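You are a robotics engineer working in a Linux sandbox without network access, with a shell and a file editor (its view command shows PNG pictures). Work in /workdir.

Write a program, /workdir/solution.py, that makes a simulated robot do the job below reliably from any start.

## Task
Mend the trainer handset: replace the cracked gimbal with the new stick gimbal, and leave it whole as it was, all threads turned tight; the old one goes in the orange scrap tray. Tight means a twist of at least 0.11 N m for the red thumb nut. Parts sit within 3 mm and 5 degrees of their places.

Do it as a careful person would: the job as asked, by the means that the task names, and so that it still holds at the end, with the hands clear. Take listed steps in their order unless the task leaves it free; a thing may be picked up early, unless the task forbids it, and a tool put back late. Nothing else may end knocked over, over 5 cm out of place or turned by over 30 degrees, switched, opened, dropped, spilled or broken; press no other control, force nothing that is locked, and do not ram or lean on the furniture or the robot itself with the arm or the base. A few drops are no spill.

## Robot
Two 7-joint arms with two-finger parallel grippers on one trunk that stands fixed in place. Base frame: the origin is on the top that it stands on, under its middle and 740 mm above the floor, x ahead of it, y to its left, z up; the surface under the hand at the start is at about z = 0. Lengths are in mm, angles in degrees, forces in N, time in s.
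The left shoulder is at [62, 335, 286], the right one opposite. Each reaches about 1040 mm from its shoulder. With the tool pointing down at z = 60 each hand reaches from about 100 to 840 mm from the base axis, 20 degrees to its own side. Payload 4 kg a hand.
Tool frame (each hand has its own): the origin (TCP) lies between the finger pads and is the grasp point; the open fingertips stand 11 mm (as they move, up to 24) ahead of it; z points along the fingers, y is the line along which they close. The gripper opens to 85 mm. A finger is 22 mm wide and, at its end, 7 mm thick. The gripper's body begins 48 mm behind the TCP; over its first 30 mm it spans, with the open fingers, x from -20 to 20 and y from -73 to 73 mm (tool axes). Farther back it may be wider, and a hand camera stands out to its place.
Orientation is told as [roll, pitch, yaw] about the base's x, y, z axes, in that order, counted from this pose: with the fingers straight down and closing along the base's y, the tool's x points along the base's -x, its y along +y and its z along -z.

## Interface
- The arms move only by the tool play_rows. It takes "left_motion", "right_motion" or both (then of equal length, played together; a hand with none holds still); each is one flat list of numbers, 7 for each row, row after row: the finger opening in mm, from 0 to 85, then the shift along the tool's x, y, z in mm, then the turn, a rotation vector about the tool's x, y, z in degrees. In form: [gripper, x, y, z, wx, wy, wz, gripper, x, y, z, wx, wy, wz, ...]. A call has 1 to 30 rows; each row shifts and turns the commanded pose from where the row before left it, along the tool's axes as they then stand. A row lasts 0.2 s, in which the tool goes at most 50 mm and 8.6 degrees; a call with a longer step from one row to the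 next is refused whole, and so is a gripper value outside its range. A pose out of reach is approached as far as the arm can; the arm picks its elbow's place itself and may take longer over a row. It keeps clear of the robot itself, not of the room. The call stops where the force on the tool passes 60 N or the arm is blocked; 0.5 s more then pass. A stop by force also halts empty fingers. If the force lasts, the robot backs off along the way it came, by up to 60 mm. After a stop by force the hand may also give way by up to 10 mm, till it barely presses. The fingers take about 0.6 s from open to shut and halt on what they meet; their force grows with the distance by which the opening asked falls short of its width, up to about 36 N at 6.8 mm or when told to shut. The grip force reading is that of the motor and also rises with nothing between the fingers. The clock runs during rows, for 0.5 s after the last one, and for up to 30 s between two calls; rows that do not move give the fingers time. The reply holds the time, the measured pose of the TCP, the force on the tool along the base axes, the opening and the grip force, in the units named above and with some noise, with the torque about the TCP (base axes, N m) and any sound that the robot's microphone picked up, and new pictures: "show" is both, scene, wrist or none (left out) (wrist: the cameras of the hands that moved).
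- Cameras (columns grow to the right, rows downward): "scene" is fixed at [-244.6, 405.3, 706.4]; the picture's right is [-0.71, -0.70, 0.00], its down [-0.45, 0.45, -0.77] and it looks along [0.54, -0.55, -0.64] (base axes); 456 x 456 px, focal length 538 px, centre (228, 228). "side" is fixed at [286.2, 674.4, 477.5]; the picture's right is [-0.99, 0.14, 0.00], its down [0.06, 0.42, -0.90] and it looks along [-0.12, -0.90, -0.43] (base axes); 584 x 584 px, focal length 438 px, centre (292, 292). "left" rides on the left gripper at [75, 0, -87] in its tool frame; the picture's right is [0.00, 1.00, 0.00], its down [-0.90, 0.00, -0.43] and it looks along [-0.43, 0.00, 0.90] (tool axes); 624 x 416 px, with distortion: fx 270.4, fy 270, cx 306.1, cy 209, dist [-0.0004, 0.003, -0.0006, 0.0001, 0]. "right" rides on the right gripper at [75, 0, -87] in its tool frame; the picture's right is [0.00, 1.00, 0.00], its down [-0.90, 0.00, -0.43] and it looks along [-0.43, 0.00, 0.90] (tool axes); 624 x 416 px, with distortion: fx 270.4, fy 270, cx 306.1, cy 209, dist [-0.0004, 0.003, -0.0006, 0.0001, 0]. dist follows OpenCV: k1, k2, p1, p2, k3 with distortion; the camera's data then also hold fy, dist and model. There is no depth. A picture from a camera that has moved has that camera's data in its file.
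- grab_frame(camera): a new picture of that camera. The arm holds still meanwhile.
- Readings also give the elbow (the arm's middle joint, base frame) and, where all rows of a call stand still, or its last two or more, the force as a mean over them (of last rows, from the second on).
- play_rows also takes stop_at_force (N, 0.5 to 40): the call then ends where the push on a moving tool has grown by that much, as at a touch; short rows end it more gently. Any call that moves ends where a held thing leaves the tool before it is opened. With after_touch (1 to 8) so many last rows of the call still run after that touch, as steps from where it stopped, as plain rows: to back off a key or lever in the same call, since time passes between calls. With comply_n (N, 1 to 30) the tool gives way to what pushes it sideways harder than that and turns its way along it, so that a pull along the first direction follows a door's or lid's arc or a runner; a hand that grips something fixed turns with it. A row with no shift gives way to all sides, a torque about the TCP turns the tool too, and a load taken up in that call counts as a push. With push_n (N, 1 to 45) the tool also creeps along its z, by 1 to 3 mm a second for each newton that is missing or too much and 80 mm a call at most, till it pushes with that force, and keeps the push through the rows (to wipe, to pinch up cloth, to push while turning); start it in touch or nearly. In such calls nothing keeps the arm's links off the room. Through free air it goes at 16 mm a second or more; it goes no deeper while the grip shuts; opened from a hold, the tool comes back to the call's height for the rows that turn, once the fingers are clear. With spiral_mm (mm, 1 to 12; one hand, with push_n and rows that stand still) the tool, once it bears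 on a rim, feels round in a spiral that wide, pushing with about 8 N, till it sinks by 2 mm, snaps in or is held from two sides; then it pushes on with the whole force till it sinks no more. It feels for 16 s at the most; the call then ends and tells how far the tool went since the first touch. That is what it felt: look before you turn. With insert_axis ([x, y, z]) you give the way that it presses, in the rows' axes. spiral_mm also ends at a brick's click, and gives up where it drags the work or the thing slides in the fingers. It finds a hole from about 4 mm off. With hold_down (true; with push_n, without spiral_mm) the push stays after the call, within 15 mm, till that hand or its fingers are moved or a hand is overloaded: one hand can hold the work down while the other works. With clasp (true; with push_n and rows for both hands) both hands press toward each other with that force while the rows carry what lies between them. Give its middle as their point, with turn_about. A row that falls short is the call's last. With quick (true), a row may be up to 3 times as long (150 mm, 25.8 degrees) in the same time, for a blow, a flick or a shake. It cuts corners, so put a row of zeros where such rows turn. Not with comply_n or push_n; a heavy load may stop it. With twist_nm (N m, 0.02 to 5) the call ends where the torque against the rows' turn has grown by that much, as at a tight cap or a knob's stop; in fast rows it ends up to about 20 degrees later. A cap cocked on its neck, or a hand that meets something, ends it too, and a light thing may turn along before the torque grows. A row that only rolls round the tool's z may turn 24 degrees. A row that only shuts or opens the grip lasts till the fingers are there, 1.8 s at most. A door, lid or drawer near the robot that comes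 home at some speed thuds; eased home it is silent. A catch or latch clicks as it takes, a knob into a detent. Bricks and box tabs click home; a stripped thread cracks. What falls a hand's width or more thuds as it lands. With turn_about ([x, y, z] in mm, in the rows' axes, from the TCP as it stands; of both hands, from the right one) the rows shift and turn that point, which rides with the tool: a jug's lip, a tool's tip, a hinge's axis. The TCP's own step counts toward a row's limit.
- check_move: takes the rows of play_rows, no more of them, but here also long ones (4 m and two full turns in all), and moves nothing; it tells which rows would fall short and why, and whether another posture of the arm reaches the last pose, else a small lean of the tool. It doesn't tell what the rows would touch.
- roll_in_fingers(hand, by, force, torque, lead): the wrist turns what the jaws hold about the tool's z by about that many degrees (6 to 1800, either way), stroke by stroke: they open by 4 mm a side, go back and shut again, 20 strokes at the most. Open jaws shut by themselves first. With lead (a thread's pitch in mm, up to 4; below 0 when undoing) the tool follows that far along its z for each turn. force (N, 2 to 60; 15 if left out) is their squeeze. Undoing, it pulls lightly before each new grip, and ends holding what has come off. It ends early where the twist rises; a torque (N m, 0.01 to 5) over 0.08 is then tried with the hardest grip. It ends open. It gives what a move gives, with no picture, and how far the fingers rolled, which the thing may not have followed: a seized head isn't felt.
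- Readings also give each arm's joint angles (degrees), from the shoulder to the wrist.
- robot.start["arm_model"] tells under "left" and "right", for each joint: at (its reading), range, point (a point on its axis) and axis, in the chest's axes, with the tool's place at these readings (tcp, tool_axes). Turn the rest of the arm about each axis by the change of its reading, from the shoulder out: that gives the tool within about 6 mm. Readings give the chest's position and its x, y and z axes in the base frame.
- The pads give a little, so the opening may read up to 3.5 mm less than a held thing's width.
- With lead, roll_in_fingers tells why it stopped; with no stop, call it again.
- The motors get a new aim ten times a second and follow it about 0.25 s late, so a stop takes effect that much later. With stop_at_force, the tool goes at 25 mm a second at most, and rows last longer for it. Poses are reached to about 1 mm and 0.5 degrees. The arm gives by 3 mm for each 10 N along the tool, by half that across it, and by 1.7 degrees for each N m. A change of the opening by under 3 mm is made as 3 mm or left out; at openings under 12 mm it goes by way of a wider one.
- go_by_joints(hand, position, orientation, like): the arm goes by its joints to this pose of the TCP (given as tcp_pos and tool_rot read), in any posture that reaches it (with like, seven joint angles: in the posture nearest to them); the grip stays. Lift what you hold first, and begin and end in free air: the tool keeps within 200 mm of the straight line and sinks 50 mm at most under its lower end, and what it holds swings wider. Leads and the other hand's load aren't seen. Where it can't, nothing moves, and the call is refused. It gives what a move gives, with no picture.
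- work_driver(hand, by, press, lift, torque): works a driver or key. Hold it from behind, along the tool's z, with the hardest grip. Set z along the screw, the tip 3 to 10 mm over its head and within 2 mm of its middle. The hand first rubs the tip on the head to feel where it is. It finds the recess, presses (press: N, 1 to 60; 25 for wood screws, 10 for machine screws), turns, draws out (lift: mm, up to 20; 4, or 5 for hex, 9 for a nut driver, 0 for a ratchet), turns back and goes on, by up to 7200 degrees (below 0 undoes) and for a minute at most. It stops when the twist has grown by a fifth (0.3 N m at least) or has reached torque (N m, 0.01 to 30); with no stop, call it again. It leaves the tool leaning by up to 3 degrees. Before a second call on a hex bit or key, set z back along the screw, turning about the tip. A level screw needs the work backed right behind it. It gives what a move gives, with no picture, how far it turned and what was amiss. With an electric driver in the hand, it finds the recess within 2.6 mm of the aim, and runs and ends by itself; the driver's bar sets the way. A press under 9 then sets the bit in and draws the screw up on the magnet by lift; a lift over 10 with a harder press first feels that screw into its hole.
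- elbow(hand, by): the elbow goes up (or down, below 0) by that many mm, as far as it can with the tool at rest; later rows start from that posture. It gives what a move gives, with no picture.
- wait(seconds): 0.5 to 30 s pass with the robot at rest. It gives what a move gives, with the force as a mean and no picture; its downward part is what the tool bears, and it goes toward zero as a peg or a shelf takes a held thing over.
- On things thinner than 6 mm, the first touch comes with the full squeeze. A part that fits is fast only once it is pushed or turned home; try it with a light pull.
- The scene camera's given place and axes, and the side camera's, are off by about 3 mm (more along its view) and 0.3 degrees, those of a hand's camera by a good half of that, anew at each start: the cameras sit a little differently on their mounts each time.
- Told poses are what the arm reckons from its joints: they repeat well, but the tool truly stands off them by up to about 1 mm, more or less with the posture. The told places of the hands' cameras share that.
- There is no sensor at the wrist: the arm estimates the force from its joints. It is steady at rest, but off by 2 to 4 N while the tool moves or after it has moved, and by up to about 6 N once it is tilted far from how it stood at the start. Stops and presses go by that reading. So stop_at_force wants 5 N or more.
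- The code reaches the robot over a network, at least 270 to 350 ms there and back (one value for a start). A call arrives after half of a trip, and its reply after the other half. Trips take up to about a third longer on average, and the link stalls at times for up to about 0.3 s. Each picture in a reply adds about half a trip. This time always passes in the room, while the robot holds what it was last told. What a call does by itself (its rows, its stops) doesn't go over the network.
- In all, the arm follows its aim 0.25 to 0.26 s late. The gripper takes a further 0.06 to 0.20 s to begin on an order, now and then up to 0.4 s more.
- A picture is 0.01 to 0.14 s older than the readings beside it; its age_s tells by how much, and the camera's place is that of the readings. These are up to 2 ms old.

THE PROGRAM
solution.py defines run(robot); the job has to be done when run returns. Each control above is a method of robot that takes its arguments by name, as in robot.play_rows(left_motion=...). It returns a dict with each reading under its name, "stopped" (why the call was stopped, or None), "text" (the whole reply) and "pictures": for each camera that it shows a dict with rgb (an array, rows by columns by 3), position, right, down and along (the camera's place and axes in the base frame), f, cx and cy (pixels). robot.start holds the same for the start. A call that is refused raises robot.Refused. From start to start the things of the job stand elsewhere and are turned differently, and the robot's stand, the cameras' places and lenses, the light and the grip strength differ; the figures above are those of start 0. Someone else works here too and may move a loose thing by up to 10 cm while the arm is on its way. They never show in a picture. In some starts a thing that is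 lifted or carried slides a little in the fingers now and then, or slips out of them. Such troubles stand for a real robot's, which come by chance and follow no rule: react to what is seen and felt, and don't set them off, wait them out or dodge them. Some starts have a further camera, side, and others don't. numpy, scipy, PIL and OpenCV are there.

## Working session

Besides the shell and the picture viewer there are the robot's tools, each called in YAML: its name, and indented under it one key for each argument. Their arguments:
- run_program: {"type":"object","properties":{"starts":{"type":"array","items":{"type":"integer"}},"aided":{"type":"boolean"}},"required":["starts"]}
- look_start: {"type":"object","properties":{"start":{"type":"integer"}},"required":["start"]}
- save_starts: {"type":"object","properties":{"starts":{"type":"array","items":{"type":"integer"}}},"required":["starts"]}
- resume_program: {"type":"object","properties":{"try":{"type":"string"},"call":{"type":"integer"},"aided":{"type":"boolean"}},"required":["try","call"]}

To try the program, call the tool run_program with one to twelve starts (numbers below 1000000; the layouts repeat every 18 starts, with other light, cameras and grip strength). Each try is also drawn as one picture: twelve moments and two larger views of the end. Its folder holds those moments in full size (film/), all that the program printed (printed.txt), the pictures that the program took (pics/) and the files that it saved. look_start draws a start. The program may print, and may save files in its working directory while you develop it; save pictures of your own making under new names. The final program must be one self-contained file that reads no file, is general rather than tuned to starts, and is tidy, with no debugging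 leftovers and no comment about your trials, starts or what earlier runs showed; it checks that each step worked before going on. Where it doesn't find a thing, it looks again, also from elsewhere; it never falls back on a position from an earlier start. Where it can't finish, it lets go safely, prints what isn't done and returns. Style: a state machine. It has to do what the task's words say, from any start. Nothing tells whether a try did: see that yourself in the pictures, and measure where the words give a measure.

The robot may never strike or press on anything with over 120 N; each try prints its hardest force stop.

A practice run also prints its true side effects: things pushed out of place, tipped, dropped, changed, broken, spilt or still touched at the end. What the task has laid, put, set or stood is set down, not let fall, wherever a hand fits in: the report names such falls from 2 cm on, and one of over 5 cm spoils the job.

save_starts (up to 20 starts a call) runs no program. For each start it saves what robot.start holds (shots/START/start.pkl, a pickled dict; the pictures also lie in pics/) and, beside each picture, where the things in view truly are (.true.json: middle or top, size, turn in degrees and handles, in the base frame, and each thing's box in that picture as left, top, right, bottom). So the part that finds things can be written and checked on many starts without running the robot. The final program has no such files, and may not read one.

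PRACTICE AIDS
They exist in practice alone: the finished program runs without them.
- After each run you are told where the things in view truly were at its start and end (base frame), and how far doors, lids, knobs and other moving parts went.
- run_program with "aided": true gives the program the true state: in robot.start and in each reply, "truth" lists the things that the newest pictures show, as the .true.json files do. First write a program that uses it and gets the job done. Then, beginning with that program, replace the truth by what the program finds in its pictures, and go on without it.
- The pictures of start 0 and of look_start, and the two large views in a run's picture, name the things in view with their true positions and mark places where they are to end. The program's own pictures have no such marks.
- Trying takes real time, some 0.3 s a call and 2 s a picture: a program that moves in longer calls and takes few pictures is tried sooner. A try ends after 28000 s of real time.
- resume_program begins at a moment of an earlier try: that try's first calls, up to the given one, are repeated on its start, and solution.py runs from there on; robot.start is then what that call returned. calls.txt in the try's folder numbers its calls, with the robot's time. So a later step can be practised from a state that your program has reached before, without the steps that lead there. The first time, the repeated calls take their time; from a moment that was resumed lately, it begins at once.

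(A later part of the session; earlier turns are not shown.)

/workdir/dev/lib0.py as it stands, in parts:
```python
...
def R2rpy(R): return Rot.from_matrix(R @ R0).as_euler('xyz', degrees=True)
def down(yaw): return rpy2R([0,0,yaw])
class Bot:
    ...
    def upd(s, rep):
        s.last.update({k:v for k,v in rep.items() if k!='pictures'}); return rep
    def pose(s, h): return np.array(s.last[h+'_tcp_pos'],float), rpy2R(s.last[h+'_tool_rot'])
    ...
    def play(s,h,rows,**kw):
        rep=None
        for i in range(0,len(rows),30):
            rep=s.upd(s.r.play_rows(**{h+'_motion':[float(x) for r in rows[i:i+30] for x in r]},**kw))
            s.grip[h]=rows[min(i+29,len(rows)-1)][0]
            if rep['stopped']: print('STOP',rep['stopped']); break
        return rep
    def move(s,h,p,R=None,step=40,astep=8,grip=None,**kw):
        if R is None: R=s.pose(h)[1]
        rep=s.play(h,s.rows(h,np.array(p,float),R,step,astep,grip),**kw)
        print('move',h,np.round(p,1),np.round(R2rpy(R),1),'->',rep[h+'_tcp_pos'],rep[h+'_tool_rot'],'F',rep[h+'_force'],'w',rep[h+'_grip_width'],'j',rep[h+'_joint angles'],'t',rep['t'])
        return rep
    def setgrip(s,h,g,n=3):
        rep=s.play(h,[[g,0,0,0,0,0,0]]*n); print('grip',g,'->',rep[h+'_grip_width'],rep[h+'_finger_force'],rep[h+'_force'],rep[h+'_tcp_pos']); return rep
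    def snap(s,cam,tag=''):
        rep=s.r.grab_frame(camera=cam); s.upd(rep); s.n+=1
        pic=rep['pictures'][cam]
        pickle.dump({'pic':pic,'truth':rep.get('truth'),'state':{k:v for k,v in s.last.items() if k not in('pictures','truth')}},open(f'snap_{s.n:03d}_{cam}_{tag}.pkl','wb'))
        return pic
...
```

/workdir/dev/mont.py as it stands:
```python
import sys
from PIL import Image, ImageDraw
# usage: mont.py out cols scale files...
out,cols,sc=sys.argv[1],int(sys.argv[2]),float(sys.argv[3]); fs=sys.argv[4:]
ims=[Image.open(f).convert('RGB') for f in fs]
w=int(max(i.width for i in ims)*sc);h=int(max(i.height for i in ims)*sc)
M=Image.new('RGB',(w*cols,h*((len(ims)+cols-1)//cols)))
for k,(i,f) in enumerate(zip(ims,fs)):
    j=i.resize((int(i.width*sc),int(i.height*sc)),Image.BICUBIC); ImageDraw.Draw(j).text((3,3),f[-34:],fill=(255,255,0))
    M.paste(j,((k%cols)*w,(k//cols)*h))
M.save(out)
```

```bash
cd /workdir; cat >> dev/lib0.py <<'E'
def short(rep,h='left'):
    o='right_' if h=='left' else 'left_'
    return ' | '.join(l for l in rep['text'].split('\n') if not l.startswith((o,'chest',h+'_elbow')))
E
cat > dev/e3.py <<'E'
import time
def run(robot):
    b=Bot(robot)
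    h='left'
    for k in range(4):
        t=time.time()
        rep=b.upd(robot.roll_in_fingers(hand=h,by=-1800,lead=-1.0,force=25)); print(short(rep), time.time()-t); print({k:v for k,v in rep.items() if k not in ('text','truth','pictures') and not k.startswith(('left','right','chest'))})
        b.snap(h,'r1'); print([t for t in b.last['truth'] if 'nut' in t['name']])
        if rep['left_grip_width']<25: break
E
cat dev/lib0.py dev/e3.py > solution.py
```

```text
(no output)
```

resume_program:
  try: "003_start0"
  call: 52
  aided: true

```text
start 0: the program ran to its end; ended at 286 s after 4 calls; force stops 0; side effects: trainer nut0 is still touched; picture: runs/004_start0/film.png
truly, at the start (base frame, mm): blue handset body middle [265.0, -69.0, 27.0], turned -40.0 degrees; stick gimbal middle [221.0, -49.0, 40.0], turned -40.0 degrees; stick gimbal middle [85.0, 73.0, 26.0], turned 155.0 degrees; handset faceplate middle [257.0, -80.0, 48.0], turned -40.0 degrees; red thumb nut middle [224.0, -118.0, 48.0], turned -40.0 degrees; red thumb nut middle [290.0, -41.0, 48.0], turned -40.0 degrees; cracked gimbal middle [292.0, -110.0, 40.0], turned -40.0 degrees; orange scrap tray top [335.0, -306.0, 4.0], turned 101.0 degrees; leaflet middle [543.0, 10.0, 133.0], turned -91.0 degrees; orange scrap tray middle [335.0, -306.0, 15.0], turned -79.0 degrees
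truly, at the end (base frame, mm): blue handset body middle [264.0, -71.0, 27.0], turned -40.0 degrees; stick gimbal middle [219.0, -52.0, 40.0], turned -40.0 degrees; stick gimbal middle [85.0, 73.0, 26.0], turned 155.0 degrees; handset faceplate middle [255.0, -82.0, 48.0], turned -40.0 degrees; red thumb nut middle [223.0, -121.0, 59.0], turned 97.0 degrees; red thumb nut middle [288.0, -43.0, 48.0], turned -40.0 degrees; cracked gimbal middle [291.0, -111.0, 40.0], turned -40.0 degrees; orange scrap tray top [335.0, -306.0, 4.0], turned 101.0 degrees; orange scrap tray middle [335.0, -306.0, 15.0], turned -79.0 degrees; leaflet middle [543.0, 10.0, 133.0], turned -91.0 degrees
t: 217.8 | left_tcp_pos: [224.1, -121.0, 71.0] | left_tool_rot: [-0.3, 0.6, -60.5] | left_force: [0.5, -0.6, 1.6] | left_mean force: [0.4, -0.59, 1.57] | left_torque: [0.27, -0.07, 0.13] | left_grip_width: 32.3 | left_finger_force: 0.0 | left_joint angles: [93.6, 44.1, 38.5, 98.4, -34.5, 50.6, -159.6] | fingers rolled: -840.0 | strokes: 6 147.97740411758423
{'stopped': None, 't': 217.8, 'fingers rolled': -840.0, 'strokes': 6}
[{'name': 'red thumb nut', 'centre': [224.0, -120.0, 52.0], 'size': [22.0, 22.0, 14.0], 'yaw': 97.0, 'tilt': 0, 'foot_top_z': [45.0, 59.0]}, {'name': 'red thumb nut', 'centre': [289.0, -41.0, 48.0], 'size': [22.0, 22.0, 14.0], 'yaw': -39.0, 'tilt': 0, 'foot_top_z': [41.0, 55.0]}]
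t: 285.5 | left_tcp_pos: [222.2, -120.8, 78.3] | left_tool_rot: [-0.5, 0.1, -60.0] | left_force: [0.3, -0.7, 0.6] | left_torque: [0.15, 0.1, 0.05] | left_grip_width: 20.5 | left_finger_force: 36.3 | left_joint angles: [93.0, 42.5, 37.0, 98.7, -32.7, 50.1, -161.5] | fingers rolled: -720.0 | strokes: 5 | stopped: it has come off its thread and is still held 116.75844383239746
{'stopped': 'it has come off its thread and is still held', 't': 285.5, 'fingers rolled': -720.0, 'strokes': 5}
[{'name': 'red thumb nut', 'centre': [223.0, -121.0, 59.0], 'size': [22.0, 22.0, 14.0], 'yaw': 97.0, 'tilt': 1, 'foot_top_z': [52.0, 66.0]}, {'name': 'red thumb nut', 'centre': [288.0, -43.0, 48.0], 'size': [22.0, 22.0, 14.0], 'yaw': -40.0, 'tilt': 0, 'foot_top_z': [41.0, 55.0]}]
```

```bash
cd /workdir; ls runs/004_start0/pics runs/004_start0/film | tr '\n' ' '; python3 dev/mont.py dev/a.png 2 1 runs/003_start0/pics/060_left.png runs/003_start0/pics/062_left.png runs/004_start0/pics/0*[1-9]_left.png; python3 -c "
from PIL import Image; print(Image.open('runs/004_start0/film.png').size, Image.open('runs/004_start0/film/'+sorted(__import__('os').listdir('runs/004_start0/film'))[-1]).size)"; cat runs/004_start0/calls.txt | tail -6
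```

```text
runs/004_start0/film: 00_0s.png 01_6s.png 02_19s.png 03_25s.png 04_38s.png 05_44s.png 06_56s.png 07_62s.png 08_76s.png 09_142s.png 10_285s.png 11_286s.png  runs/004_start0/pics: 066_left.json 066_left.png 069_left.json 069_left.png 072_left.json 072_left.png (1280, 1000) (640, 400)
51 141.6 s roll_in_fingers
52 142.0 s grab_frame
53 217.8 s roll_in_fingers
54 218.1 s grab_frame
55 285.5 s roll_in_fingers
56 285.9 s grab_frame
```

View /workdir/dev/a.png

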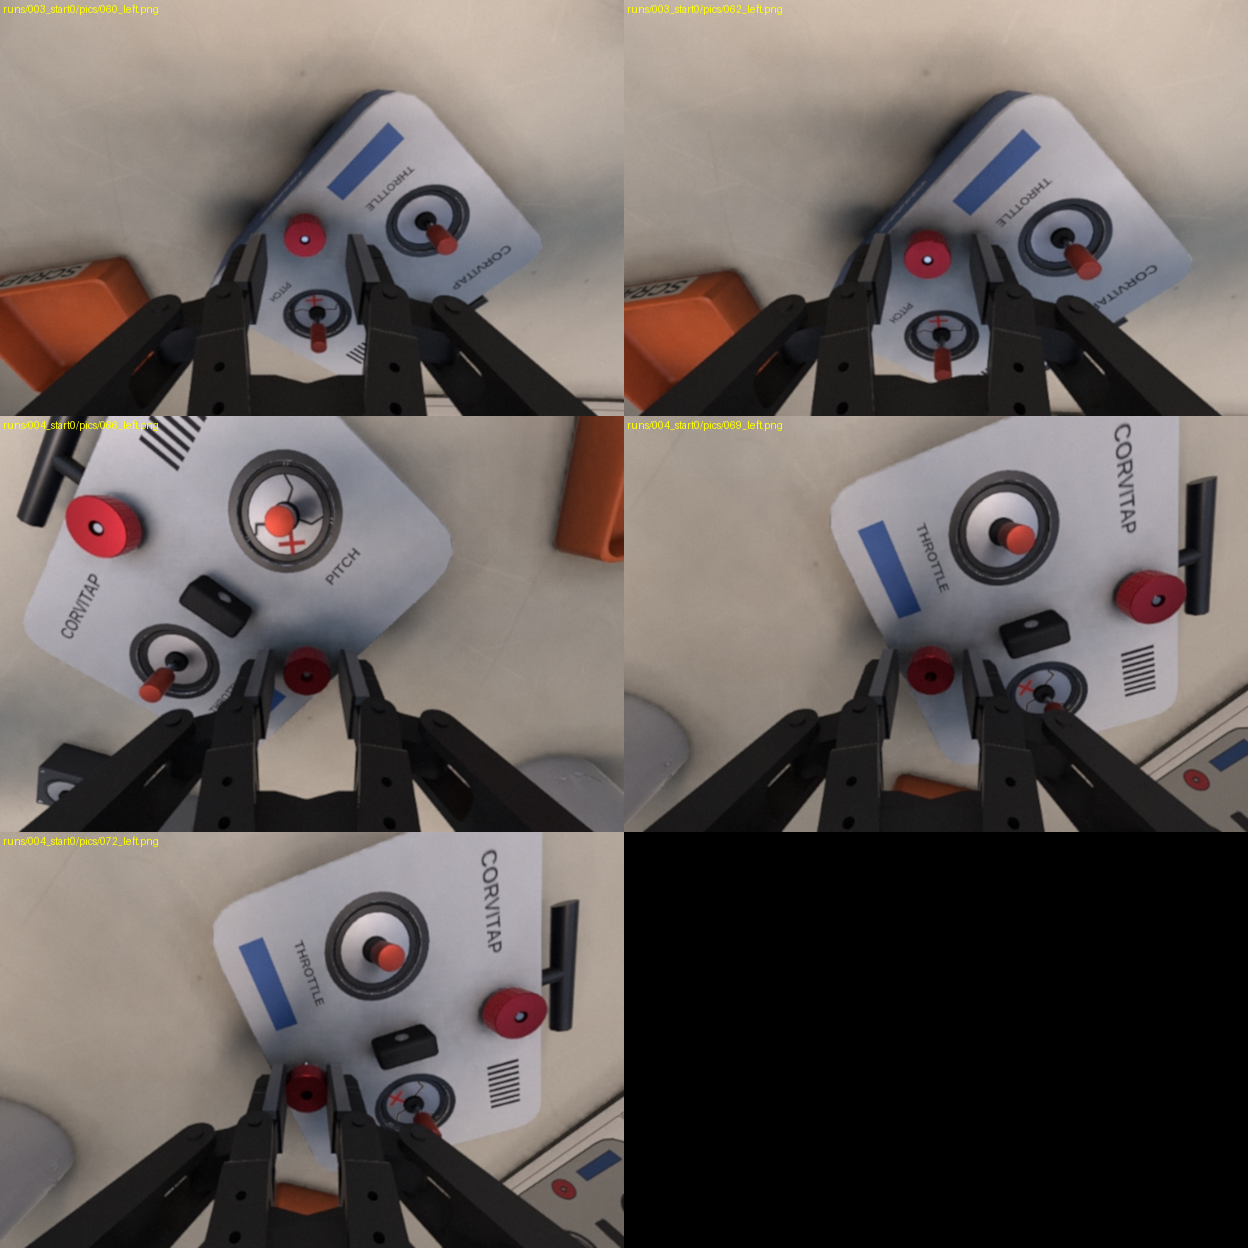

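View /workdir/runs/004_start0/film.png

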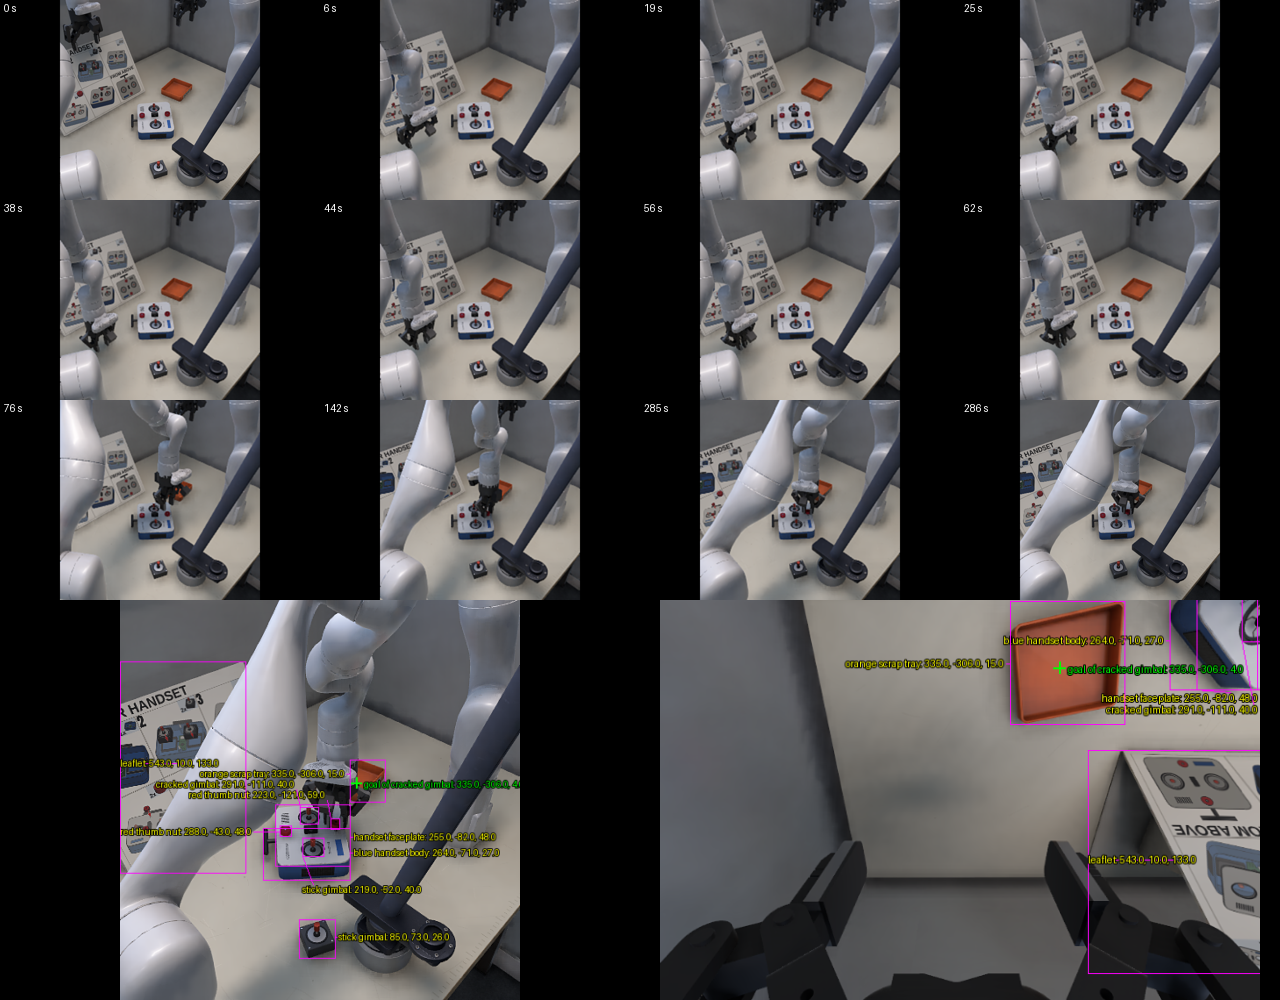

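```bash
cd /workdir; cat > dev/e4.py <<'E'
import time
def nuts(b): return [(t['centre'],t['yaw'],t['tilt']) for t in b.last['truth'] if 'nut' in t['name'] or 'body' in t['name']]
def brief(rep,h='left'): return (rep['t'],rep[h+'_tcp_pos'],rep[h+'_tool_rot'],rep.get(h+'_mean force',rep[h+'_force']),rep[h+'_torque'],rep[h+'_grip_width'],rep[h+'_joint angles'],rep['stopped'])
def run(robot):
    b=Bot(robot); h='left'; b.grip[h]=0
    p,R=b.pose(h)
    b.move(h,p+[0,0,20],step=4); b.snap(h,'nutup')
    b.move(h,[223,-121,130])
    b.move(h,[330,120,130],down(0),astep=8)
    b.move(h,[330,120,35])
    rep=b.play(h,[[0,0,0,1,0,0,0]]*14,stop_at_force=5); print(brief(rep))
    b.setgrip(h,40); b.move(h,[330,120,120]); b.snap(h,'nutdown'); print(nuts(b))
    # mast probe
    for x,y,z,yaw in [(140,0,66,0),(120,0,66,0),(100,0,66,0),(140,0,66,90),(100,0,66,90),(80,0,66,180),(85,73,30,0),(85,73,30,65),(85,73,30,-25),(85,73,30,155),(85,73,30,-115)]:
        rows=b.rows(h,np.array([x,y,z]),down(yaw),step=1e4,astep=1e3)
        print(x,y,z,yaw,robot.check_move(left_motion=[float(v) for r in rows for v in r])['text'])
    b.move(h,[288,-43,120],down(-20)); b.move(h,[288,-43,67.5],step=15); b.move(h,[288,-43,67.5])
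    print(brief(b.upd(robot.wait(seconds=0.5))))
    rep=b.setgrip(h,0,4); print(brief(rep))
    for k in range(10):
        rep=b.play(h,[[0,0,0,0,0,0,-3]]+[[0,0,0,0,0,0,0]]*2); print(brief(rep))
    b.snap(h,'x'); print(nuts(b))
    for k in range(9):
        t=time.time()
        n=10 if k==0 else 11
        rep=b.play(h,[[0,0,0,-24/360,0,0,-24]]*n); print('turn',brief(rep))
        rep=b.play(h,[[0,0,0,-1,0,0,0]]*3+[[0,0,0,0,0,0,0]]*2); print('pull',brief(rep))
        b.snap(h,'x'); print(nuts(b))
        if b.pose(h)[0][2]>76.5: break
        rep=b.play(h,[[0,0,0,1.5,0,0,0]]*2+[[32,0,0,0,0,0,0]]*1+[[32,0,0,0,0,0,24]]*11+[[32,0,0,0,0,0,0]]*2+[[0,0,0,0,0,0,0]]); print('back',brief(rep),time.time()-t)
E
cat dev/lib0.py dev/e4.py > solution.py
```

```text
(no output)
```

resume_program:
  try: "004_start0"
  call: 56
  aided: true

```text
start 0: the program ran to its end; ended at 440 s after 72 calls; force stops 0; side effects: trainer nut1 is still touched; picture: runs/005_start0/film.png
truly, at the start (base frame, mm): blue handset body middle [265.0, -69.0, 27.0], turned -40.0 degrees; stick gimbal middle [221.0, -49.0, 40.0], turned -40.0 degrees; stick gimbal middle [85.0, 73.0, 26.0], turned 155.0 degrees; handset faceplate middle [257.0, -80.0, 48.0], turned -40.0 degrees; red thumb nut middle [224.0, -118.0, 48.0], turned -40.0 degrees; red thumb nut middle [290.0, -41.0, 48.0], turned -40.0 degrees; cracked gimbal middle [292.0, -110.0, 40.0], turned -40.0 degrees; orange scrap tray top [335.0, -306.0, 4.0], turned 101.0 degrees; leaflet middle [543.0, 10.0, 133.0], turned -91.0 degrees; orange scrap tray middle [335.0, -306.0, 15.0], turned -79.0 degrees
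truly, at the end (base frame, mm): blue handset body middle [267.0, -74.0, 27.0], turned -36.0 degrees; stick gimbal middle [220.0, -57.0, 40.0], turned -36.0 degrees; stick gimbal middle [85.0, 73.0, 26.0], turned 155.0 degrees; handset faceplate middle [258.0, -85.0, 48.0], turned -35.0 degrees; red thumb nut middle [331.0, 121.0, 7.0], turned 157.0 degrees; red thumb nut middle [288.0, -43.0, 54.0], turned -16.0 degrees; cracked gimbal middle [297.0, -112.0, 40.0], turned -36.0 degrees; orange scrap tray top [335.0, -306.0, 4.0], turned 101.0 degrees; leaflet middle [543.0, 10.0, 133.0], turned -91.0 degrees; orange scrap tray middle [335.0, -306.0, 15.0], turned -79.0 degrees
8.6, -42.3, 67.9], [-0.1, 0.1, 96.0], [2.35, 0.39, 1.56], [0.06, 0.17, 0.13], 20.5, [24.9, 49.5, -54.3, 105.7, 50.9, 52.9, -19.5], None) 27.023641347885132
turn (392.7, [287.7, -43.1, 68.5], [0.1, -0.1, -0.2], [0.4, 0.3, -1.3], [0.14, -0.14, 0.03], 20.5, [103.9, 72.6, 91.7, 108.5, -72.9, 86.0, -175.5], None)
pull (394.6, [287.5, -43.1, 69.0], [0.2, -0.1, -0.4], [-0.92, -1.51, -3.53], [0.26, -0.29, 0.06], 20.5, [104.0, 72.5, 91.6, 108.4, -72.7, 85.8, -175.6], None)
[([266.0, -73.0, 28.0], -36.0, 1), ([331.0, 121.0, 7.0], 157.0, 0), ([288.0, -43.0, 53.0], -113.0, 0)]
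back (401.2, [288.0, -43.0, 68.1], [-0.1, 0.2, 95.6], [-0.39, -0.88, 1.02], [0.18, -0.2, 0.03], 20.5, [24.6, 49.7, -54.8, 105.7, 51.2, 53.0, -19.3], None) 24.93011975288391
turn (405.5, [287.5, -43.0, 68.5], [0.0, -0.1, -0.3], [1.0, 0.2, -1.9], [0.2, 0.02, 0.0], 20.5, [104.0, 72.6, 91.7, 108.7, -73.0, 85.9, -175.3], None)
pull (407.4, [287.4, -42.9, 68.9], [0.1, -0.1, -0.5], [0.12, -1.03, -3.43], [0.14, 0.06, 0.0], 20.5, [104.0, 72.4, 91.6, 108.6, -72.8, 85.8, -175.2], None)
[([266.0, -73.0, 28.0], -36.0, 0), ([331.0, 121.0, 7.0], 157.0, 0), ([288.0, -43.0, 53.0], 156.0, 0)]
back (413.9, [288.2, -43.1, 68.2], [-0.2, 0.1, 95.6], [1.84, -0.74, 1.84], [0.34, 0.01, 0.22], 20.5, [24.9, 49.7, -54.6, 105.6, 51.2, 53.2, -19.4], None) 24.584127187728882
turn (418.1, [287.5, -42.9, 68.2], [-0.1, -0.1, 0.0], [0.1, -1.7, -0.6], [0.29, 0.11, 0.1], 20.5, [103.9, 72.6, 91.7, 108.7, -73.1, 85.9, -175.5], None)
pull (420.0, [287.6, -42.3, 69.1], [0.2, -0.2, -0.2], [0.93, -1.93, -3.3], [0.23, -0.04, 0.09], 20.5, [104.0, 72.5, 91.7, 108.5, -72.6, 85.9, -175.7], None)
[([267.0, -73.0, 28.0], -35.0, 0), ([331.0, 121.0, 7.0], 157.0, 0), ([288.0, -42.0, 54.0], 67.0, 0)]
back (426.7, [288.8, -42.6, 68.2], [-0.1, 0.1, 95.9], [0.65, -0.66, 0.65], [0.2, -0.06, 0.15], 20.0, [24.8, 49.7, -54.6, 105.6, 51.1, 53.1, -19.5], None) 25.886828660964966
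turn (431.1, [287.9, -43.0, 69.0], [-0.1, -0.1, -0.5], [0.9, -0.7, 0.8], [0.14, -0.03, 0.07], 20.0, [103.9, 72.4, 91.7, 108.6, -72.9, 85.9, -175.1], None)
pull (432.9, [287.6, -42.9, 70.3], [-0.1, -0.2, -0.1], [0.69, -1.15, 0.21], [0.26, -0.16, 0.09], 20.0, [104.0, 72.3, 91.8, 108.6, -72.7, 85.8, -175.6], None)
[([267.0, -74.0, 27.0], -36.0, 0), ([331.0, 121.0, 7.0], 157.0, 0), ([288.0, -43.0, 56.0], -23.0, 0)]
back (439.6, [288.0, -42.6, 67.9], [-0.2, 0.0, 95.8], [-0.54, -0.87, 2.14], [0.18, -0.14, 0.22], 20.5, [24.9, 49.7, -54.7, 105.7, 51.3, 53.2, -19.7], None) 22.13642120361328
```

```bash
cd /workdir; cat runs/005_start0/printed.txt | cut -c1-260
```

```text
move left [ 222.1 -120.9   97.9] [ -0.5   0.2 -60. ] -> [222.3, -120.6, 98.4] [-0.5, 0.1, -60.1] F [0.3, -0.7, -0.3] w 20.5 j [93.8, 40.7, 38.2, 97.8, -31.1, 52.6, -162.7] t 287.9
move left [ 223 -121  130] [ -0.5   0.1 -60.1] -> [222.7, -120.7, 129.3] [-0.4, 0.2, -60.0] F [0.3, -2.5, -0.7] w 20.5 j [94.8, 38.0, 40.0, 95.9, -28.8, 56.8, -164.6] t 289.5
move left [330 120 130] [0. 0. 0.] -> [329.8, 119.7, 130.2] [0.1, 0.1, 0.0] F [-0.4, -1.0, 0.7] w 20.5 j [90.3, 40.4, 79.8, 122.3, -47.5, 59.8, -164.6] t 292.1
move left [330 120  35] [ 0.1  0.1 -0. ] -> [330.1, 120.3, 35.2] [0.0, 0.1, 0.0] F [0.3, 0.0, 1.2] w 20.5 j [80.4, 49.5, 64.7, 127.4, -65.2, 49.3, -151.8] t 293.6
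STOP stopped in row 13 (left hand): the force on the tool changed by as much as was asked; the commanded pose now lies on the row's line, as far along as the tool got
(296.9, [330.1, 120.0, 25.9], [0.0, 0.1, -0.1], [-0.4, -1.4, 1.2], [0.19, -0.12, 0.2], 20.5, [79.6, 50.6, 63.2, 127.6, -67.1, 48.5, -150.5], "stopped in row 13 (left hand): the force on the tool changed by as much as was asked; the commanded pose now lies on t
grip 40 -> 40.5 0.0 [-0.3, -1.6, 0.7] [330.1, 119.9, 25.8]
move left [330 120 120] [ 0.   0.1 -0.1] -> [330.6, 119.5, 120.7] [0.0, 0.0, -0.1] F [0.4, -1.4, 1.9] w 40.5 j [88.7, 40.3, 77.0, 123.0, -48.3, 57.6, -164.3] t 300.2
[([264.0, -71.0, 27.0], -40.0, 0), ([331.0, 121.0, 7.0], 157.0, 0), ([288.0, -43.0, 48.0], -40.0, 0)]
140 0 66 0 left hand would fall short: row 1 (row 1: the arm would meet the robot's body; short by 110.0 mm and 0.0 degrees; another posture of the arm reaches the last pose)
120 0 66 0 left hand would fall short: row 1 (row 1: the arm would meet the robot's body; short by 124.0 mm and 0.0 degrees; another posture of the arm reaches the last pose)
100 0 66 0 left hand would fall short: row 1 (row 1: the arm would meet the robot's body; short by 144.0 mm and 0.0 degrees; another posture of the arm reaches the last pose)
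140 0 66 90 left hand would fall short: row 1 (row 1: joint 6, 7 at its end (1 is at the shoulder); short by 148.0 mm and 57.0 degrees; another posture of the arm reaches the last pose)
100 0 66 90 left hand would fall short: row 1 (row 1: joint 6, 7 at its end (1 is at the shoulder); short by 170.0 mm and 58.0 degrees; another posture of the arm reaches the last pose)
80 0 66 180 every row is in reach
85 73 30 0 left hand would fall short: row 1 (row 1: the arm would meet the robot's body; short by 73.0 mm and 0.0 degrees; another posture of the arm reaches the last pose)
85 73 30 65 left hand would fall short: row 1 (row 1: the arm would meet the robot's body; short by 169.0 mm and 42.0 degrees; another posture of the arm reaches the last pose)
85 73 30 -25 every row is in reach
85 73 30 155 left hand would fall short: row 1 (row 1: joint 6, 7 at its end (1 is at the shoulder); short by 196.0 mm and 114.0 degrees; another posture of the arm reaches the last pose)
85 73 30 -115 every row is in reach
move left [288 -43 120] [  0.   0. -20.] -> [288.4, -42.7, 119.8] [0.1, 0.0, -19.8] F [-0.2, -0.1, 1.0] w 40.5 j [101.4, 49.1, 72.9, 105.7, -51.6, 67.0, -170.5] t 307.2
move left [288.  -43.   67.5] [  0.1   0.  -19.8] -> [287.4, -43.7, 67.3] [0.1, 0.0, -19.8] F [0.4, -1.0, -0.2] w 40.5 j [99.0, 53.5, 67.6, 108.3, -57.6, 61.5, -166.8] t 309.6
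move left [288.  -43.   67.5] [  0.1   0.  -19.8] -> [288.2, -43.0, 68.2] [0.1, 0.0, -19.8] F [-0.3, -1.2, -0.7] w 40.5 j [98.9, 53.4, 67.7, 108.3, -57.5, 61.5, -166.7] t 310.7
(312.1, [288.1, -43.1, 68.1], [0.1, 0.0, -19.8], [-0.32, -1.22, -0.73], [0.24, -0.18, 0.05], 40.5, [98.9, 53.4, 67.7, 108.3, -57.5, 61.5, -166.8], None)
grip 0 -> 20.5 35.9 [-0.8, -2.0, -0.2] [288.0, -43.3, 68.2]
(314.1, [288.0, -43.3, 68.2], [0.0, 0.0, -19.8], [-0.49, -1.96, -0.72], [0.22, -0.12, 0.11], 20.5, [98.9, 53.3, 67.6, 108.3, -57.6, 61.5, -166.7], None)
(315.5, [288.1, -43.2, 68.2], [0.0, 0.0, -16.7], [-1.14, -2.16, -0.63], [0.12, -0.22, 0.03], 20.5, [99.0, 53.7, 68.2, 108.3, -58.0, 62.0, -169.4], None)
(316.9, [288.1, -43.2, 68.2], [0.0, 0.0, -14.0], [-0.8, -1.58, -0.6], [0.3, -0.19, 0.12], 20.5, [99.2, 54.0, 68.6, 108.3, -58.3, 62.3, -172.0], None)
(318.4, [288.0, -43.2, 68.2], [0.0, 0.0, -10.9], [-0.69, -0.72, -0.41], [0.03, -0.09, 0.06], 20.5, [99.4, 54.3, 69.1, 108.3, -58.6, 62.7, -174.8], None)
(319.8, [288.1, -43.1, 68.2], [-0.1, 0.0, -7.9], [-0.91, -1.17, -0.73], [0.11, -0.14, 0.22], 20.5, [100.9, 57.5, 73.8, 108.5, -61.9, 66.8, -175.2], None)
(321.3, [288.0, -42.9, 68.2], [-0.1, 0.1, -4.7], [-0.49, -0.62, -0.82], [0.33, -0.08, 0.09], 20.5, [102.4, 62.3, 80.0, 108.5, -65.9, 73.0, -175.4], None)
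(322.7, [287.6, -42.5, 68.1], [-0.1, 0.1, -1.8], [-1.52, 0.4, -0.25], [0.17, -0.07, 0.03], 20.5, [103.5, 68.5, 87.2, 108.6, -70.4, 80.9, -175.2], None)
(324.2, [287.6, -42.6, 68.1], [-0.1, 0.1, -0.3], [-0.87, -1.24, -0.79], [0.18, -0.26, 0.18], 20.5, [103.7, 72.3, 91.4, 108.7, -72.9, 85.7, -175.2], None)
(325.2, [287.6, -42.6, 68.1], [-0.1, 0.1, -0.3], [-0.7, -1.6, -1.0], [0.22, -0.22, 0.15], 20.5, [103.7, 72.3, 91.4, 108.7, -72.9, 85.7, -175.2], None)
(326.3, [287.6, -42.6, 68.1], [-0.1, 0.1, -0.3], [-0.7, -1.9, -0.9], [0.23, -0.26, 0.15], 20.5, [103.7, 72.3, 91.4, 108.7, -72.9, 85.7, -175.2], None)
(327.4, [287.6, -42.6, 68.1], [-0.1, 0.1, -0.3], [-0.7, -1.9, -0.9], [0.23, -0.25, 0.17], 20.5, [103.7, 72.3, 91.4, 108.7, -72.9, 85.7, -175.2], None)
[([264.0, -71.0, 27.0], -39.0, 0), ([331.0, 121.0, 7.0], 157.0, 0), ([288.0, -42.0, 48.0], -22.0, 0)]
turn (328.9, [287.6, -42.6, 68.1], [-0.1, 0.1, -0.3], [-0.7, -1.9, -0.9], [0.22, -0.25, 0.15], 20.5, [103.7, 72.3, 91.4, 108.7, -72.9, 85.7, -175.2], None)
pull (330.8, [288.1, -42.3, 68.9], [0.2, 0.1, -0.3], [-1.39, -1.65, -5.58], [0.44, -0.18, 0.13], 20.5, [103.7, 72.3, 91.4, 108.3, -72.6, 85.9, -175.5], None)
[([264.0, -71.0, 28.0], -40.0, 0), ([331.0, 121.0, 7.0], 157.0, 0), ([288.0, -42.0, 49.0], -22.0, 0)]
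back (337.5, [288.4, -42.7, 67.1], [0.0, 0.3, 95.6], [0.28, -1.29, 1.28], [0.4, -0.16, 0.06], 20.5, [24.7, 49.6, -54.5, 105.8, 51.1, 52.7, -19.3], None) 20.147334575653076
turn (341.7, [287.6, -42.9, 68.2], [-0.1, 0.0, -0.4], [0.1, -0.7, -0.6], [-0.01, -0.09, 0.21], 20.5, [103.9, 72.6, 91.6, 108.7, -73.1, 86.0, -175.1], None)
pull (343.6, [287.5, -42.7, 69.0], [0.2, -0.2, -0.4], [0.54, -1.23, -2.56], [0.36, 0.0, 0.13], 20.5, [104.1, 72.5, 91.7, 108.5, -72.7, 85.8, -175.5], None)
[([265.0, -71.0, 29.0], -39.0, 1), ([331.0, 121.0, 7.0], 157.0, 0), ([288.0, -42.0, 51.0], -113.0, 1)]
back (350.3, [288.5, -42.7, 67.4], [-0.3, 0.0, 95.9], [0.99, -0.76, 1.45], [0.29, 0.07, 0.29], 20.5, [24.9, 49.7, -54.6, 105.7, 51.4, 53.2, -19.9], None) 39.966946840286255
turn (354.5, [288.0, -43.2, 68.0], [0.0, -0.1, -0.4], [0.5, -0.5, -1.3], [0.17, 0.06, 0.15], 20.5, [103.8, 72.5, 91.5, 108.5, -72.9, 85.8, -175.3], None)
pull (356.4, [287.9, -42.9, 69.2], [0.4, -0.2, -0.4], [0.57, -1.24, -4.03], [0.29, -0.07, -0.01], 20.5, [104.0, 72.4, 91.6, 108.3, -72.5, 85.7, -175.7], None)
[([266.0, -72.0, 29.0], -37.0, 1), ([331.0, 121.0, 7.0], 157.0, 0), ([289.0, -42.0, 52.0], 157.0, 1)]
back (362.9, [288.2, -42.4, 67.6], [-0.1, -0.1, 95.9], [0.0, -2.14, 1.22], [0.34, -0.26, 0.13], 20.5, [25.0, 49.7, -54.4, 105.5, 50.9, 53.2, -19.4], None) 39.40621876716614
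turn (367.1, [287.6, -43.1, 67.6], [-0.3, -0.1, -0.2], [0.2, -0.7, -2.9], [0.29, 0.22, 0.11], 20.5, [103.8, 72.5, 91.5, 108.8, -73.2, 85.8, -175.2], None)
pull (368.9, [288.0, -42.9, 69.4], [0.1, -0.3, -0.3], [-0.36, -0.14, -4.14], [0.35, -0.13, 0.09], 20.5, [104.0, 72.5, 91.8, 108.5, -72.7, 85.9, -175.5], None)
[([266.0, -73.0, 28.0], -36.0, 1), ([331.0, 121.0, 7.0], 157.0, 0), ([288.0, -43.0, 52.0], 67.0, 1)]
back (375.5, [288.5, -43.0, 67.6], [-0.1, 0.2, 95.7], [1.46, -0.32, 1.21], [0.09, -0.16, 0.13], 20.5, [24.8, 49.7, -54.4, 105.6, 51.0, 52.9, -19.3], None) 34.46116542816162
turn (379.7, [287.9, -43.1, 67.9], [-0.1, -0.2, -0.1], [-0.2, -0.1, -1.1], [0.09, -0.17, 0.03], 20.5, [104.0, 72.6, 91.6, 108.7, -73.1, 85.7, -175.6], None)
pull (381.6, [288.3, -42.3, 69.7], [0.2, -0.2, -0.2], [-0.57, -1.58, -3.39], [0.44, -0.29, 0.11], 20.5, [103.9, 72.3, 91.6, 108.4, -72.5, 85.7, -175.6], None)
[([267.0, -72.0, 28.0], -36.0, 1), ([331.0, 121.0, 7.0], 157.0, 0), ([289.0, -42.0, 53.0], -23.0, 1)]
back (388.4, [288.6, -42.3, 67.9], [-0.1, 0.1, 96.0], [2.35, 0.39, 1.56], [0.06, 0.17, 0.13], 20.5, [24.9, 49.5, -54.3, 105.7, 50.9, 52.9, -19.5], None) 27.023641347885132
turn (392.7, [287.7, -43.1, 68.5], [0.1, -0.1, -0.2], [0.4, 0.3, -1.3], [0.14, -0.14, 0.03], 20.5, [103.9, 72.6, 91.7, 108.5, -72.9, 86.0, -175.5], None)
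pull (394.6, [287.5, -43.1, 69.0], [0.2, -0.1, -0.4], [-0.92, -1.51, -3.53], [0.26, -0.29, 0.06], 20.5, [104.0, 72.5, 91.6, 108.4, -72.7, 85.8, -175.6], None)
[([266.0, -73.0, 28.0], -36.0, 1), ([331.0, 121.0, 7.0], 157.0, 0), ([288.0, -43.0, 53.0], -113.0, 0)]
back (401.2, [288.0, -43.0, 68.1], [-0.1, 0.2, 95.6], [-0.39, -0.88, 1.02], [0.18, -0.2, 0.03], 20.5, [24.6, 49.7, -54.8, 105.7, 51.2, 53.0, -19.3], None) 24.93011975288391
turn (405.5, [287.5, -43.0, 68.5], [0.0, -0.1, -0.3], [1.0, 0.2, -1.9], [0.2, 0.02, 0.0], 20.5, [104.0, 72.6, 91.7, 108.7, -73.0, 85.9, -175.3], None)
pull (407.4, [287.4, -42.9, 68.9], [0.1, -0.1, -0.5], [0.12, -1.03, -3.43], [0.14, 0.06, 0.0], 20.5, [104.0, 72.4, 91.6, 108.6, -72.8, 85.8, -175.2], None)
[([266.0, -73.0, 28.0], -36.0, 0), ([331.0, 121.0, 7.0], 157.0, 0), ([288.0, -43.0, 53.0], 156.0, 0)]
back (413.9, [288.2, -43.1, 68.2], [-0.2, 0.1, 95.6], [1.84, -0.74, 1.84], [0.34, 0.01, 0.22], 20.5, [24.9, 49.7, -54.6, 105.6, 51.2, 53.2, -19.4], None) 24.584127187728882
turn (418.1, [287.5, -42.9, 68.2], [-0.1, -0.1, 0.0], [0.1, -1.7, -0.6], [0.29, 0.11, 0.1], 20.5, [103.9, 72.6, 91.7, 108.7, -73.1, 85.9, -175.5], None)
pull (420.0, [287.6, -42.3, 69.1], [0.2, -0.2, -0.2], [0.93, -1.93, -3.3], [0.23, -0.04, 0.09], 20.5, [104.0, 72.5, 91.7, 108.5, -72.6, 85.9, -175.7], None)
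[([267.0, -73.0, 28.0], -35.0, 0), ([331.0, 121.0, 7.0], 157.0, 0), ([288.0, -42.0, 54.0], 67.0, 0)]
back (426.7, [288.8, -42.6, 68.2], [-0.1, 0.1, 95.9], [0.65, -0.66, 0.65], [0.2, -0.06, 0.15], 20.0, [24.8, 49.7, -54.6, 105.6, 51.1, 53.1, -19.5], None) 25.886828660964966
turn (431.1, [287.9, -43.0, 69.0], [-0.1, -0.1, -0.5], [0.9, -0.7, 0.8], [0.14, -0.03, 0.07], 20.0, [103.9, 72.4, 91.7, 108.6, -72.9, 85.9, -175.1], None)
pull (432.9, [287.6, -42.9, 70.3], [-0.1, -0.2, -0.1], [0.69, -1.15, 0.21], [0.26, -0.16, 0.09], 20.0, [104.0, 72.3, 91.8, 108.6, -72.7, 85.8, -175.6], None)
[([267.0, -74.0, 27.0], -36.0, 0), ([331.0, 121.0, 7.0], 157.0, 0), ([288.0, -43.0, 56.0], -23.0, 0)]
back (439.6, [288.0, -42.6, 67.9], [-0.2, 0.0, 95.8], [-0.54, -0.87, 2.14], [0.18, -0.14, 0.22], 20.5, [24.9, 49.7, -54.7, 105.7, 51.3, 53.2, -19.7], None) 22.13642120361328
```

```bash
cd /workdir; cat >> dev/lib0.py <<'E'
from scipy.optimize import least_squares
class Kin:
    def __init__(s, start, h):
        m=start['arm_model'][h]; s.q0=np.array(m['at']); s.pt=np.array(m['point']); s.ax=np.array(m['axis']); s.ax/=np.linalg.norm(s.ax,axis=1)[:,None]
        s.rng=np.array(m['range']); s.tcp=np.array(m['tcp']); s.T=np.array(m['tool_axes']).T; s.chest=np.array(start['chest position'])
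    def fk(s,q):
        R=np.eye(3); t=np.zeros(3); pts=[]
        Rs=Rot.from_rotvec(s.ax*np.radians(np.array(q)-s.q0)[:,None]).as_matrix()
        for i in range(7):
            pts.append(R@s.pt[i]+t+s.chest)
            t=t+R@(s.pt[i]-Rs[i]@s.pt[i]); R=R@Rs[i]
        return R@s.tcp+t+s.chest, R@s.T, pts
    def ik(s,p,R,q):
        def res(x):
            a,B,_=s.fk(x); return np.r_[a-p,200*Rot.from_matrix(B@R.T).as_rotvec(),0.05*x[2],0.001*(x-q)]
        return least_squares(res,q).x
def brief(rep,h='left'): return (rep['t'],rep[h+'_tcp_pos'],rep[h+'_tool_rot'],rep.get(h+'_mean force',rep[h+'_force']),rep[h+'_torque'][2],rep[h+'_grip_width'],[round(x) for x in rep[h+'_joint angles']],(rep['stopped'] or '')[:60])
def things(b,*names): return [(t['name'][-6:],t['centre'],t['yaw'],t['tilt']) for t in b.last['truth'] if 'centre' in t and any(n in t['name'] for n in names)]
E
python3 - <<'E'
import sys; sys.path.insert(0,'/workdir/dev')
from lib0 import *
d=pickle.load(open('/workdir/shots/0/start.pkl','rb'))
k=Kin(d,'left')
for q in ([53.2, 27.3, -21.2, 97.4, 11.0, 57.4, 101.7],[103.9, 72.6, 91.7, 108.5, -72.9, 86.0, -175.5],[24.9, 49.5, -54.3, 105.7, 50.9, 52.9, -19.5]):
    p,R,pts=k.fk(q); print(p.round(1),R2rpy(R).round(1),pts[3].round())
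for yaw in (0,90,180): print(k.ik(np.array([288,-43,120.]),down(yaw),np.array([55,35,0,100,0,45,120-yaw])).round(1))
k=Kin(d,'right')
for yaw in (90,180,270): print(k.ik(np.array([288,-43,120.]),down(yaw),np.array([45,35,0,100,0,45,-230+yaw])).round(1))
for s in (1,2,6,16):
  d=pickle.load(open(f'/workdir/shots/{s}/start.pkl','rb')); print(s,d['left_joint angles'],d['right_joint angles'],d['arm_model']['left']['point'][0],d['arm_model']['right']['point'][0])
E
```

```text
[224.5 -81.2 183.1] [-0.1  0.3  0.1] [179. 181. 661.]
[287.9 -42.9  68.7] [ 0.1 -0.1 -0.2] [-25. -64. 406.]
[288.2 -42.1  68. ] [-0.1  0.1 96. ] [351. 204. 563.]
[ 58.4  30.3  -0.  104.   -0.   45.7 121.6]
[ 58.4  30.3  -0.  104.   -0.   45.7  31.6]
[ 58.4  30.3  -0.  104.   -0.   45.7 -58.4]
[  51.3   23.3   -0.   117.2    0.    39.4 -141.3]
[ 51.3  23.3  -0.  117.2   0.   39.5 -51.3]
[ 51.3  23.3  -0.  117.2   0.   39.5  38.7]
1 [10.9, 35.6, -28.9, 70.5, 16.7, 78.0, 141.3] [42.8, 25.3, 71.8, 91.7, -24.3, 80.7, -148.7] [60.0, 330.0, -128.3] [60.0, -330.0, -128.3]
2 [-12.6, 20.9, 29.2, 80.3, -10.1, 81.4, -138.3] [44.4, 23.2, -3.1, 86.4, 1.3, 70.5, 132.2] [60.0, 330.0, -128.3] [60.0, -330.0, -128.3]
6 [50.7, 24.4, 3.4, 81.4, -1.5, 74.2, 132.8] [-26.8, 27.4, 19.4, 78.3, -9.1, 75.8, -133.5] [60.0, 330.0, -128.3] [60.0, -330.0, -128.3]
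16 [112.4, -39.4, 73.9, 98.4, 37.6, 93.4, 139.8] [40.1, 18.4, -4.6, 87.1, 1.5, 74.6, 135.1] [60.0, 330.0, -128.3] [60.0, -330.0, -128.3]
```

look_start:
  start: 2

```text
t: 0.0
left_tcp_pos: [444.3, 571.0, 320.2]
left_tool_rot: [0.0, 0.0, 0.0]
left_force: [0.0, 0.0, 0.0]
left_torque: [0.0, 0.0, 0.0]
left_grip_width: 85.2
left_finger_force: 0.0
left_joint angles: [-12.6, 20.9, 29.2, 80.3, -10.1, 81.4, -138.3]
left_elbow: [208.1, 369.0, 678.1]
right_tcp_pos: [376.1, 5.9, 258.2]
right_tool_rot: [0.0, 0.0, 0.0]
right_force: [0.0, 0.0, 0.0]
right_torque: [0.0, 0.0, 0.0]
right_grip_width: 85.2
right_finger_force: 0.1
right_joint angles: [44.4, 23.2, -3.1, 86.4, 1.3, 70.5, 132.2]
right_elbow: [181.9, -218.0, 672.9]
chest position: [0.1, -0.0, 285.7]
chest axes: [[1.0, -0.0002, 0.0], [0.0002, 1.0, 0.0], [0.0, 0.0, 1.0]]
pictures: runs/006_start2/pics/000_scene.png, runs/006_start2/pics/000_right.png, runs/006_start2/pics/000_left.png, runs/006_start2/pics/000_side.png
```

```bash
cd /workdir; python3 dev/mont.py dev/a.png 2 1 runs/006_start2/pics/000_side.png shots/16/pics/000_side.png runs/006_start2/pics/000_scene.png shots/2/pics/000_left.png
cat > dev/e5.py <<'E'
import time
def run(robot):
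    b=Bot(robot); h='left'; b.grip[h]=0
    k=Kin(START,h)
    p,R=b.pose(h)
    b.move(h,p+[0,0,20],step=4)
    b.move(h,[288,-43,150])
    q=k.ik(np.array([330,100,150.]),down(120),np.array([55,35,0,100,0,45,0]))
    rep=b.upd(robot.go_by_joints(hand=h,position=[330,100,150],orientation=[0,0,120],like=[float(x) for x in q])); print(brief(rep))
    b.move(h,[330,190,35])
    rep=b.play(h,[[0,0,0,1,0,0,0]]*14,stop_at_force=5); print(brief(rep))
    b.setgrip(h,40); b.move(h,[330,190,130])
    b.move(h,[258,-85,130],down(135))
    for rows in ([24]*5,[-24]*10,[24]*10,[-12]*20,[24]*10,[-24]*5):
        t=b.last['t']; rep=b.play(h,[[40,0,0,0,0,0,a] for a in rows]); print(len(rows),round(rep['t']-t,1),brief(rep))
    b.move(h,[258,-85,130],down(55)); b.snap(h,'plate'); print(things(b,'plate','body'))
    c=np.array([t['centre'] for t in b.last['truth'] if 'plate' in t['name']][0]); yaw=54.3
    b.move(h,[c[0],c[1],90],down(yaw),grip=32); b.snap(h,'plate')
    b.move(h,[c[0],c[1],68],down(yaw),step=6); b.snap(h,'plate')
    b.setgrip(h,0); b.snap(h,'held')
    for z in (73,80,90,110,130):
        b.move(h,[c[0],c[1],z],down(yaw),step=4); b.snap(h,'held'); print(things(b,'plate','body'))
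    b.move(h,[230,230,130],down(90))
    b.move(h,[200,180,50],down(90))
E
python3 -c "
import pickle;d=pickle.load(open('shots/0/start.pkl','rb'));print('START=',{k:d[k] for k in ('arm_model','chest position')})" > dev/start0.py
sed -i 's/    b.move(h,\[230,230,130\],down(90))/    b.move(h,[350,-260,130],down(90))/; /b.move(h,\[200,180,50\]/d' dev/e5.py; sed -i '/\[350,-260,130\]/d' dev/e5.py
cat dev/lib0.py dev/start0.py dev/e5.py > solution.py; tail -2 runs/005_start0/calls.txt
```

```text
127 433.2 s grab_frame
128 439.6 s play_rows
```

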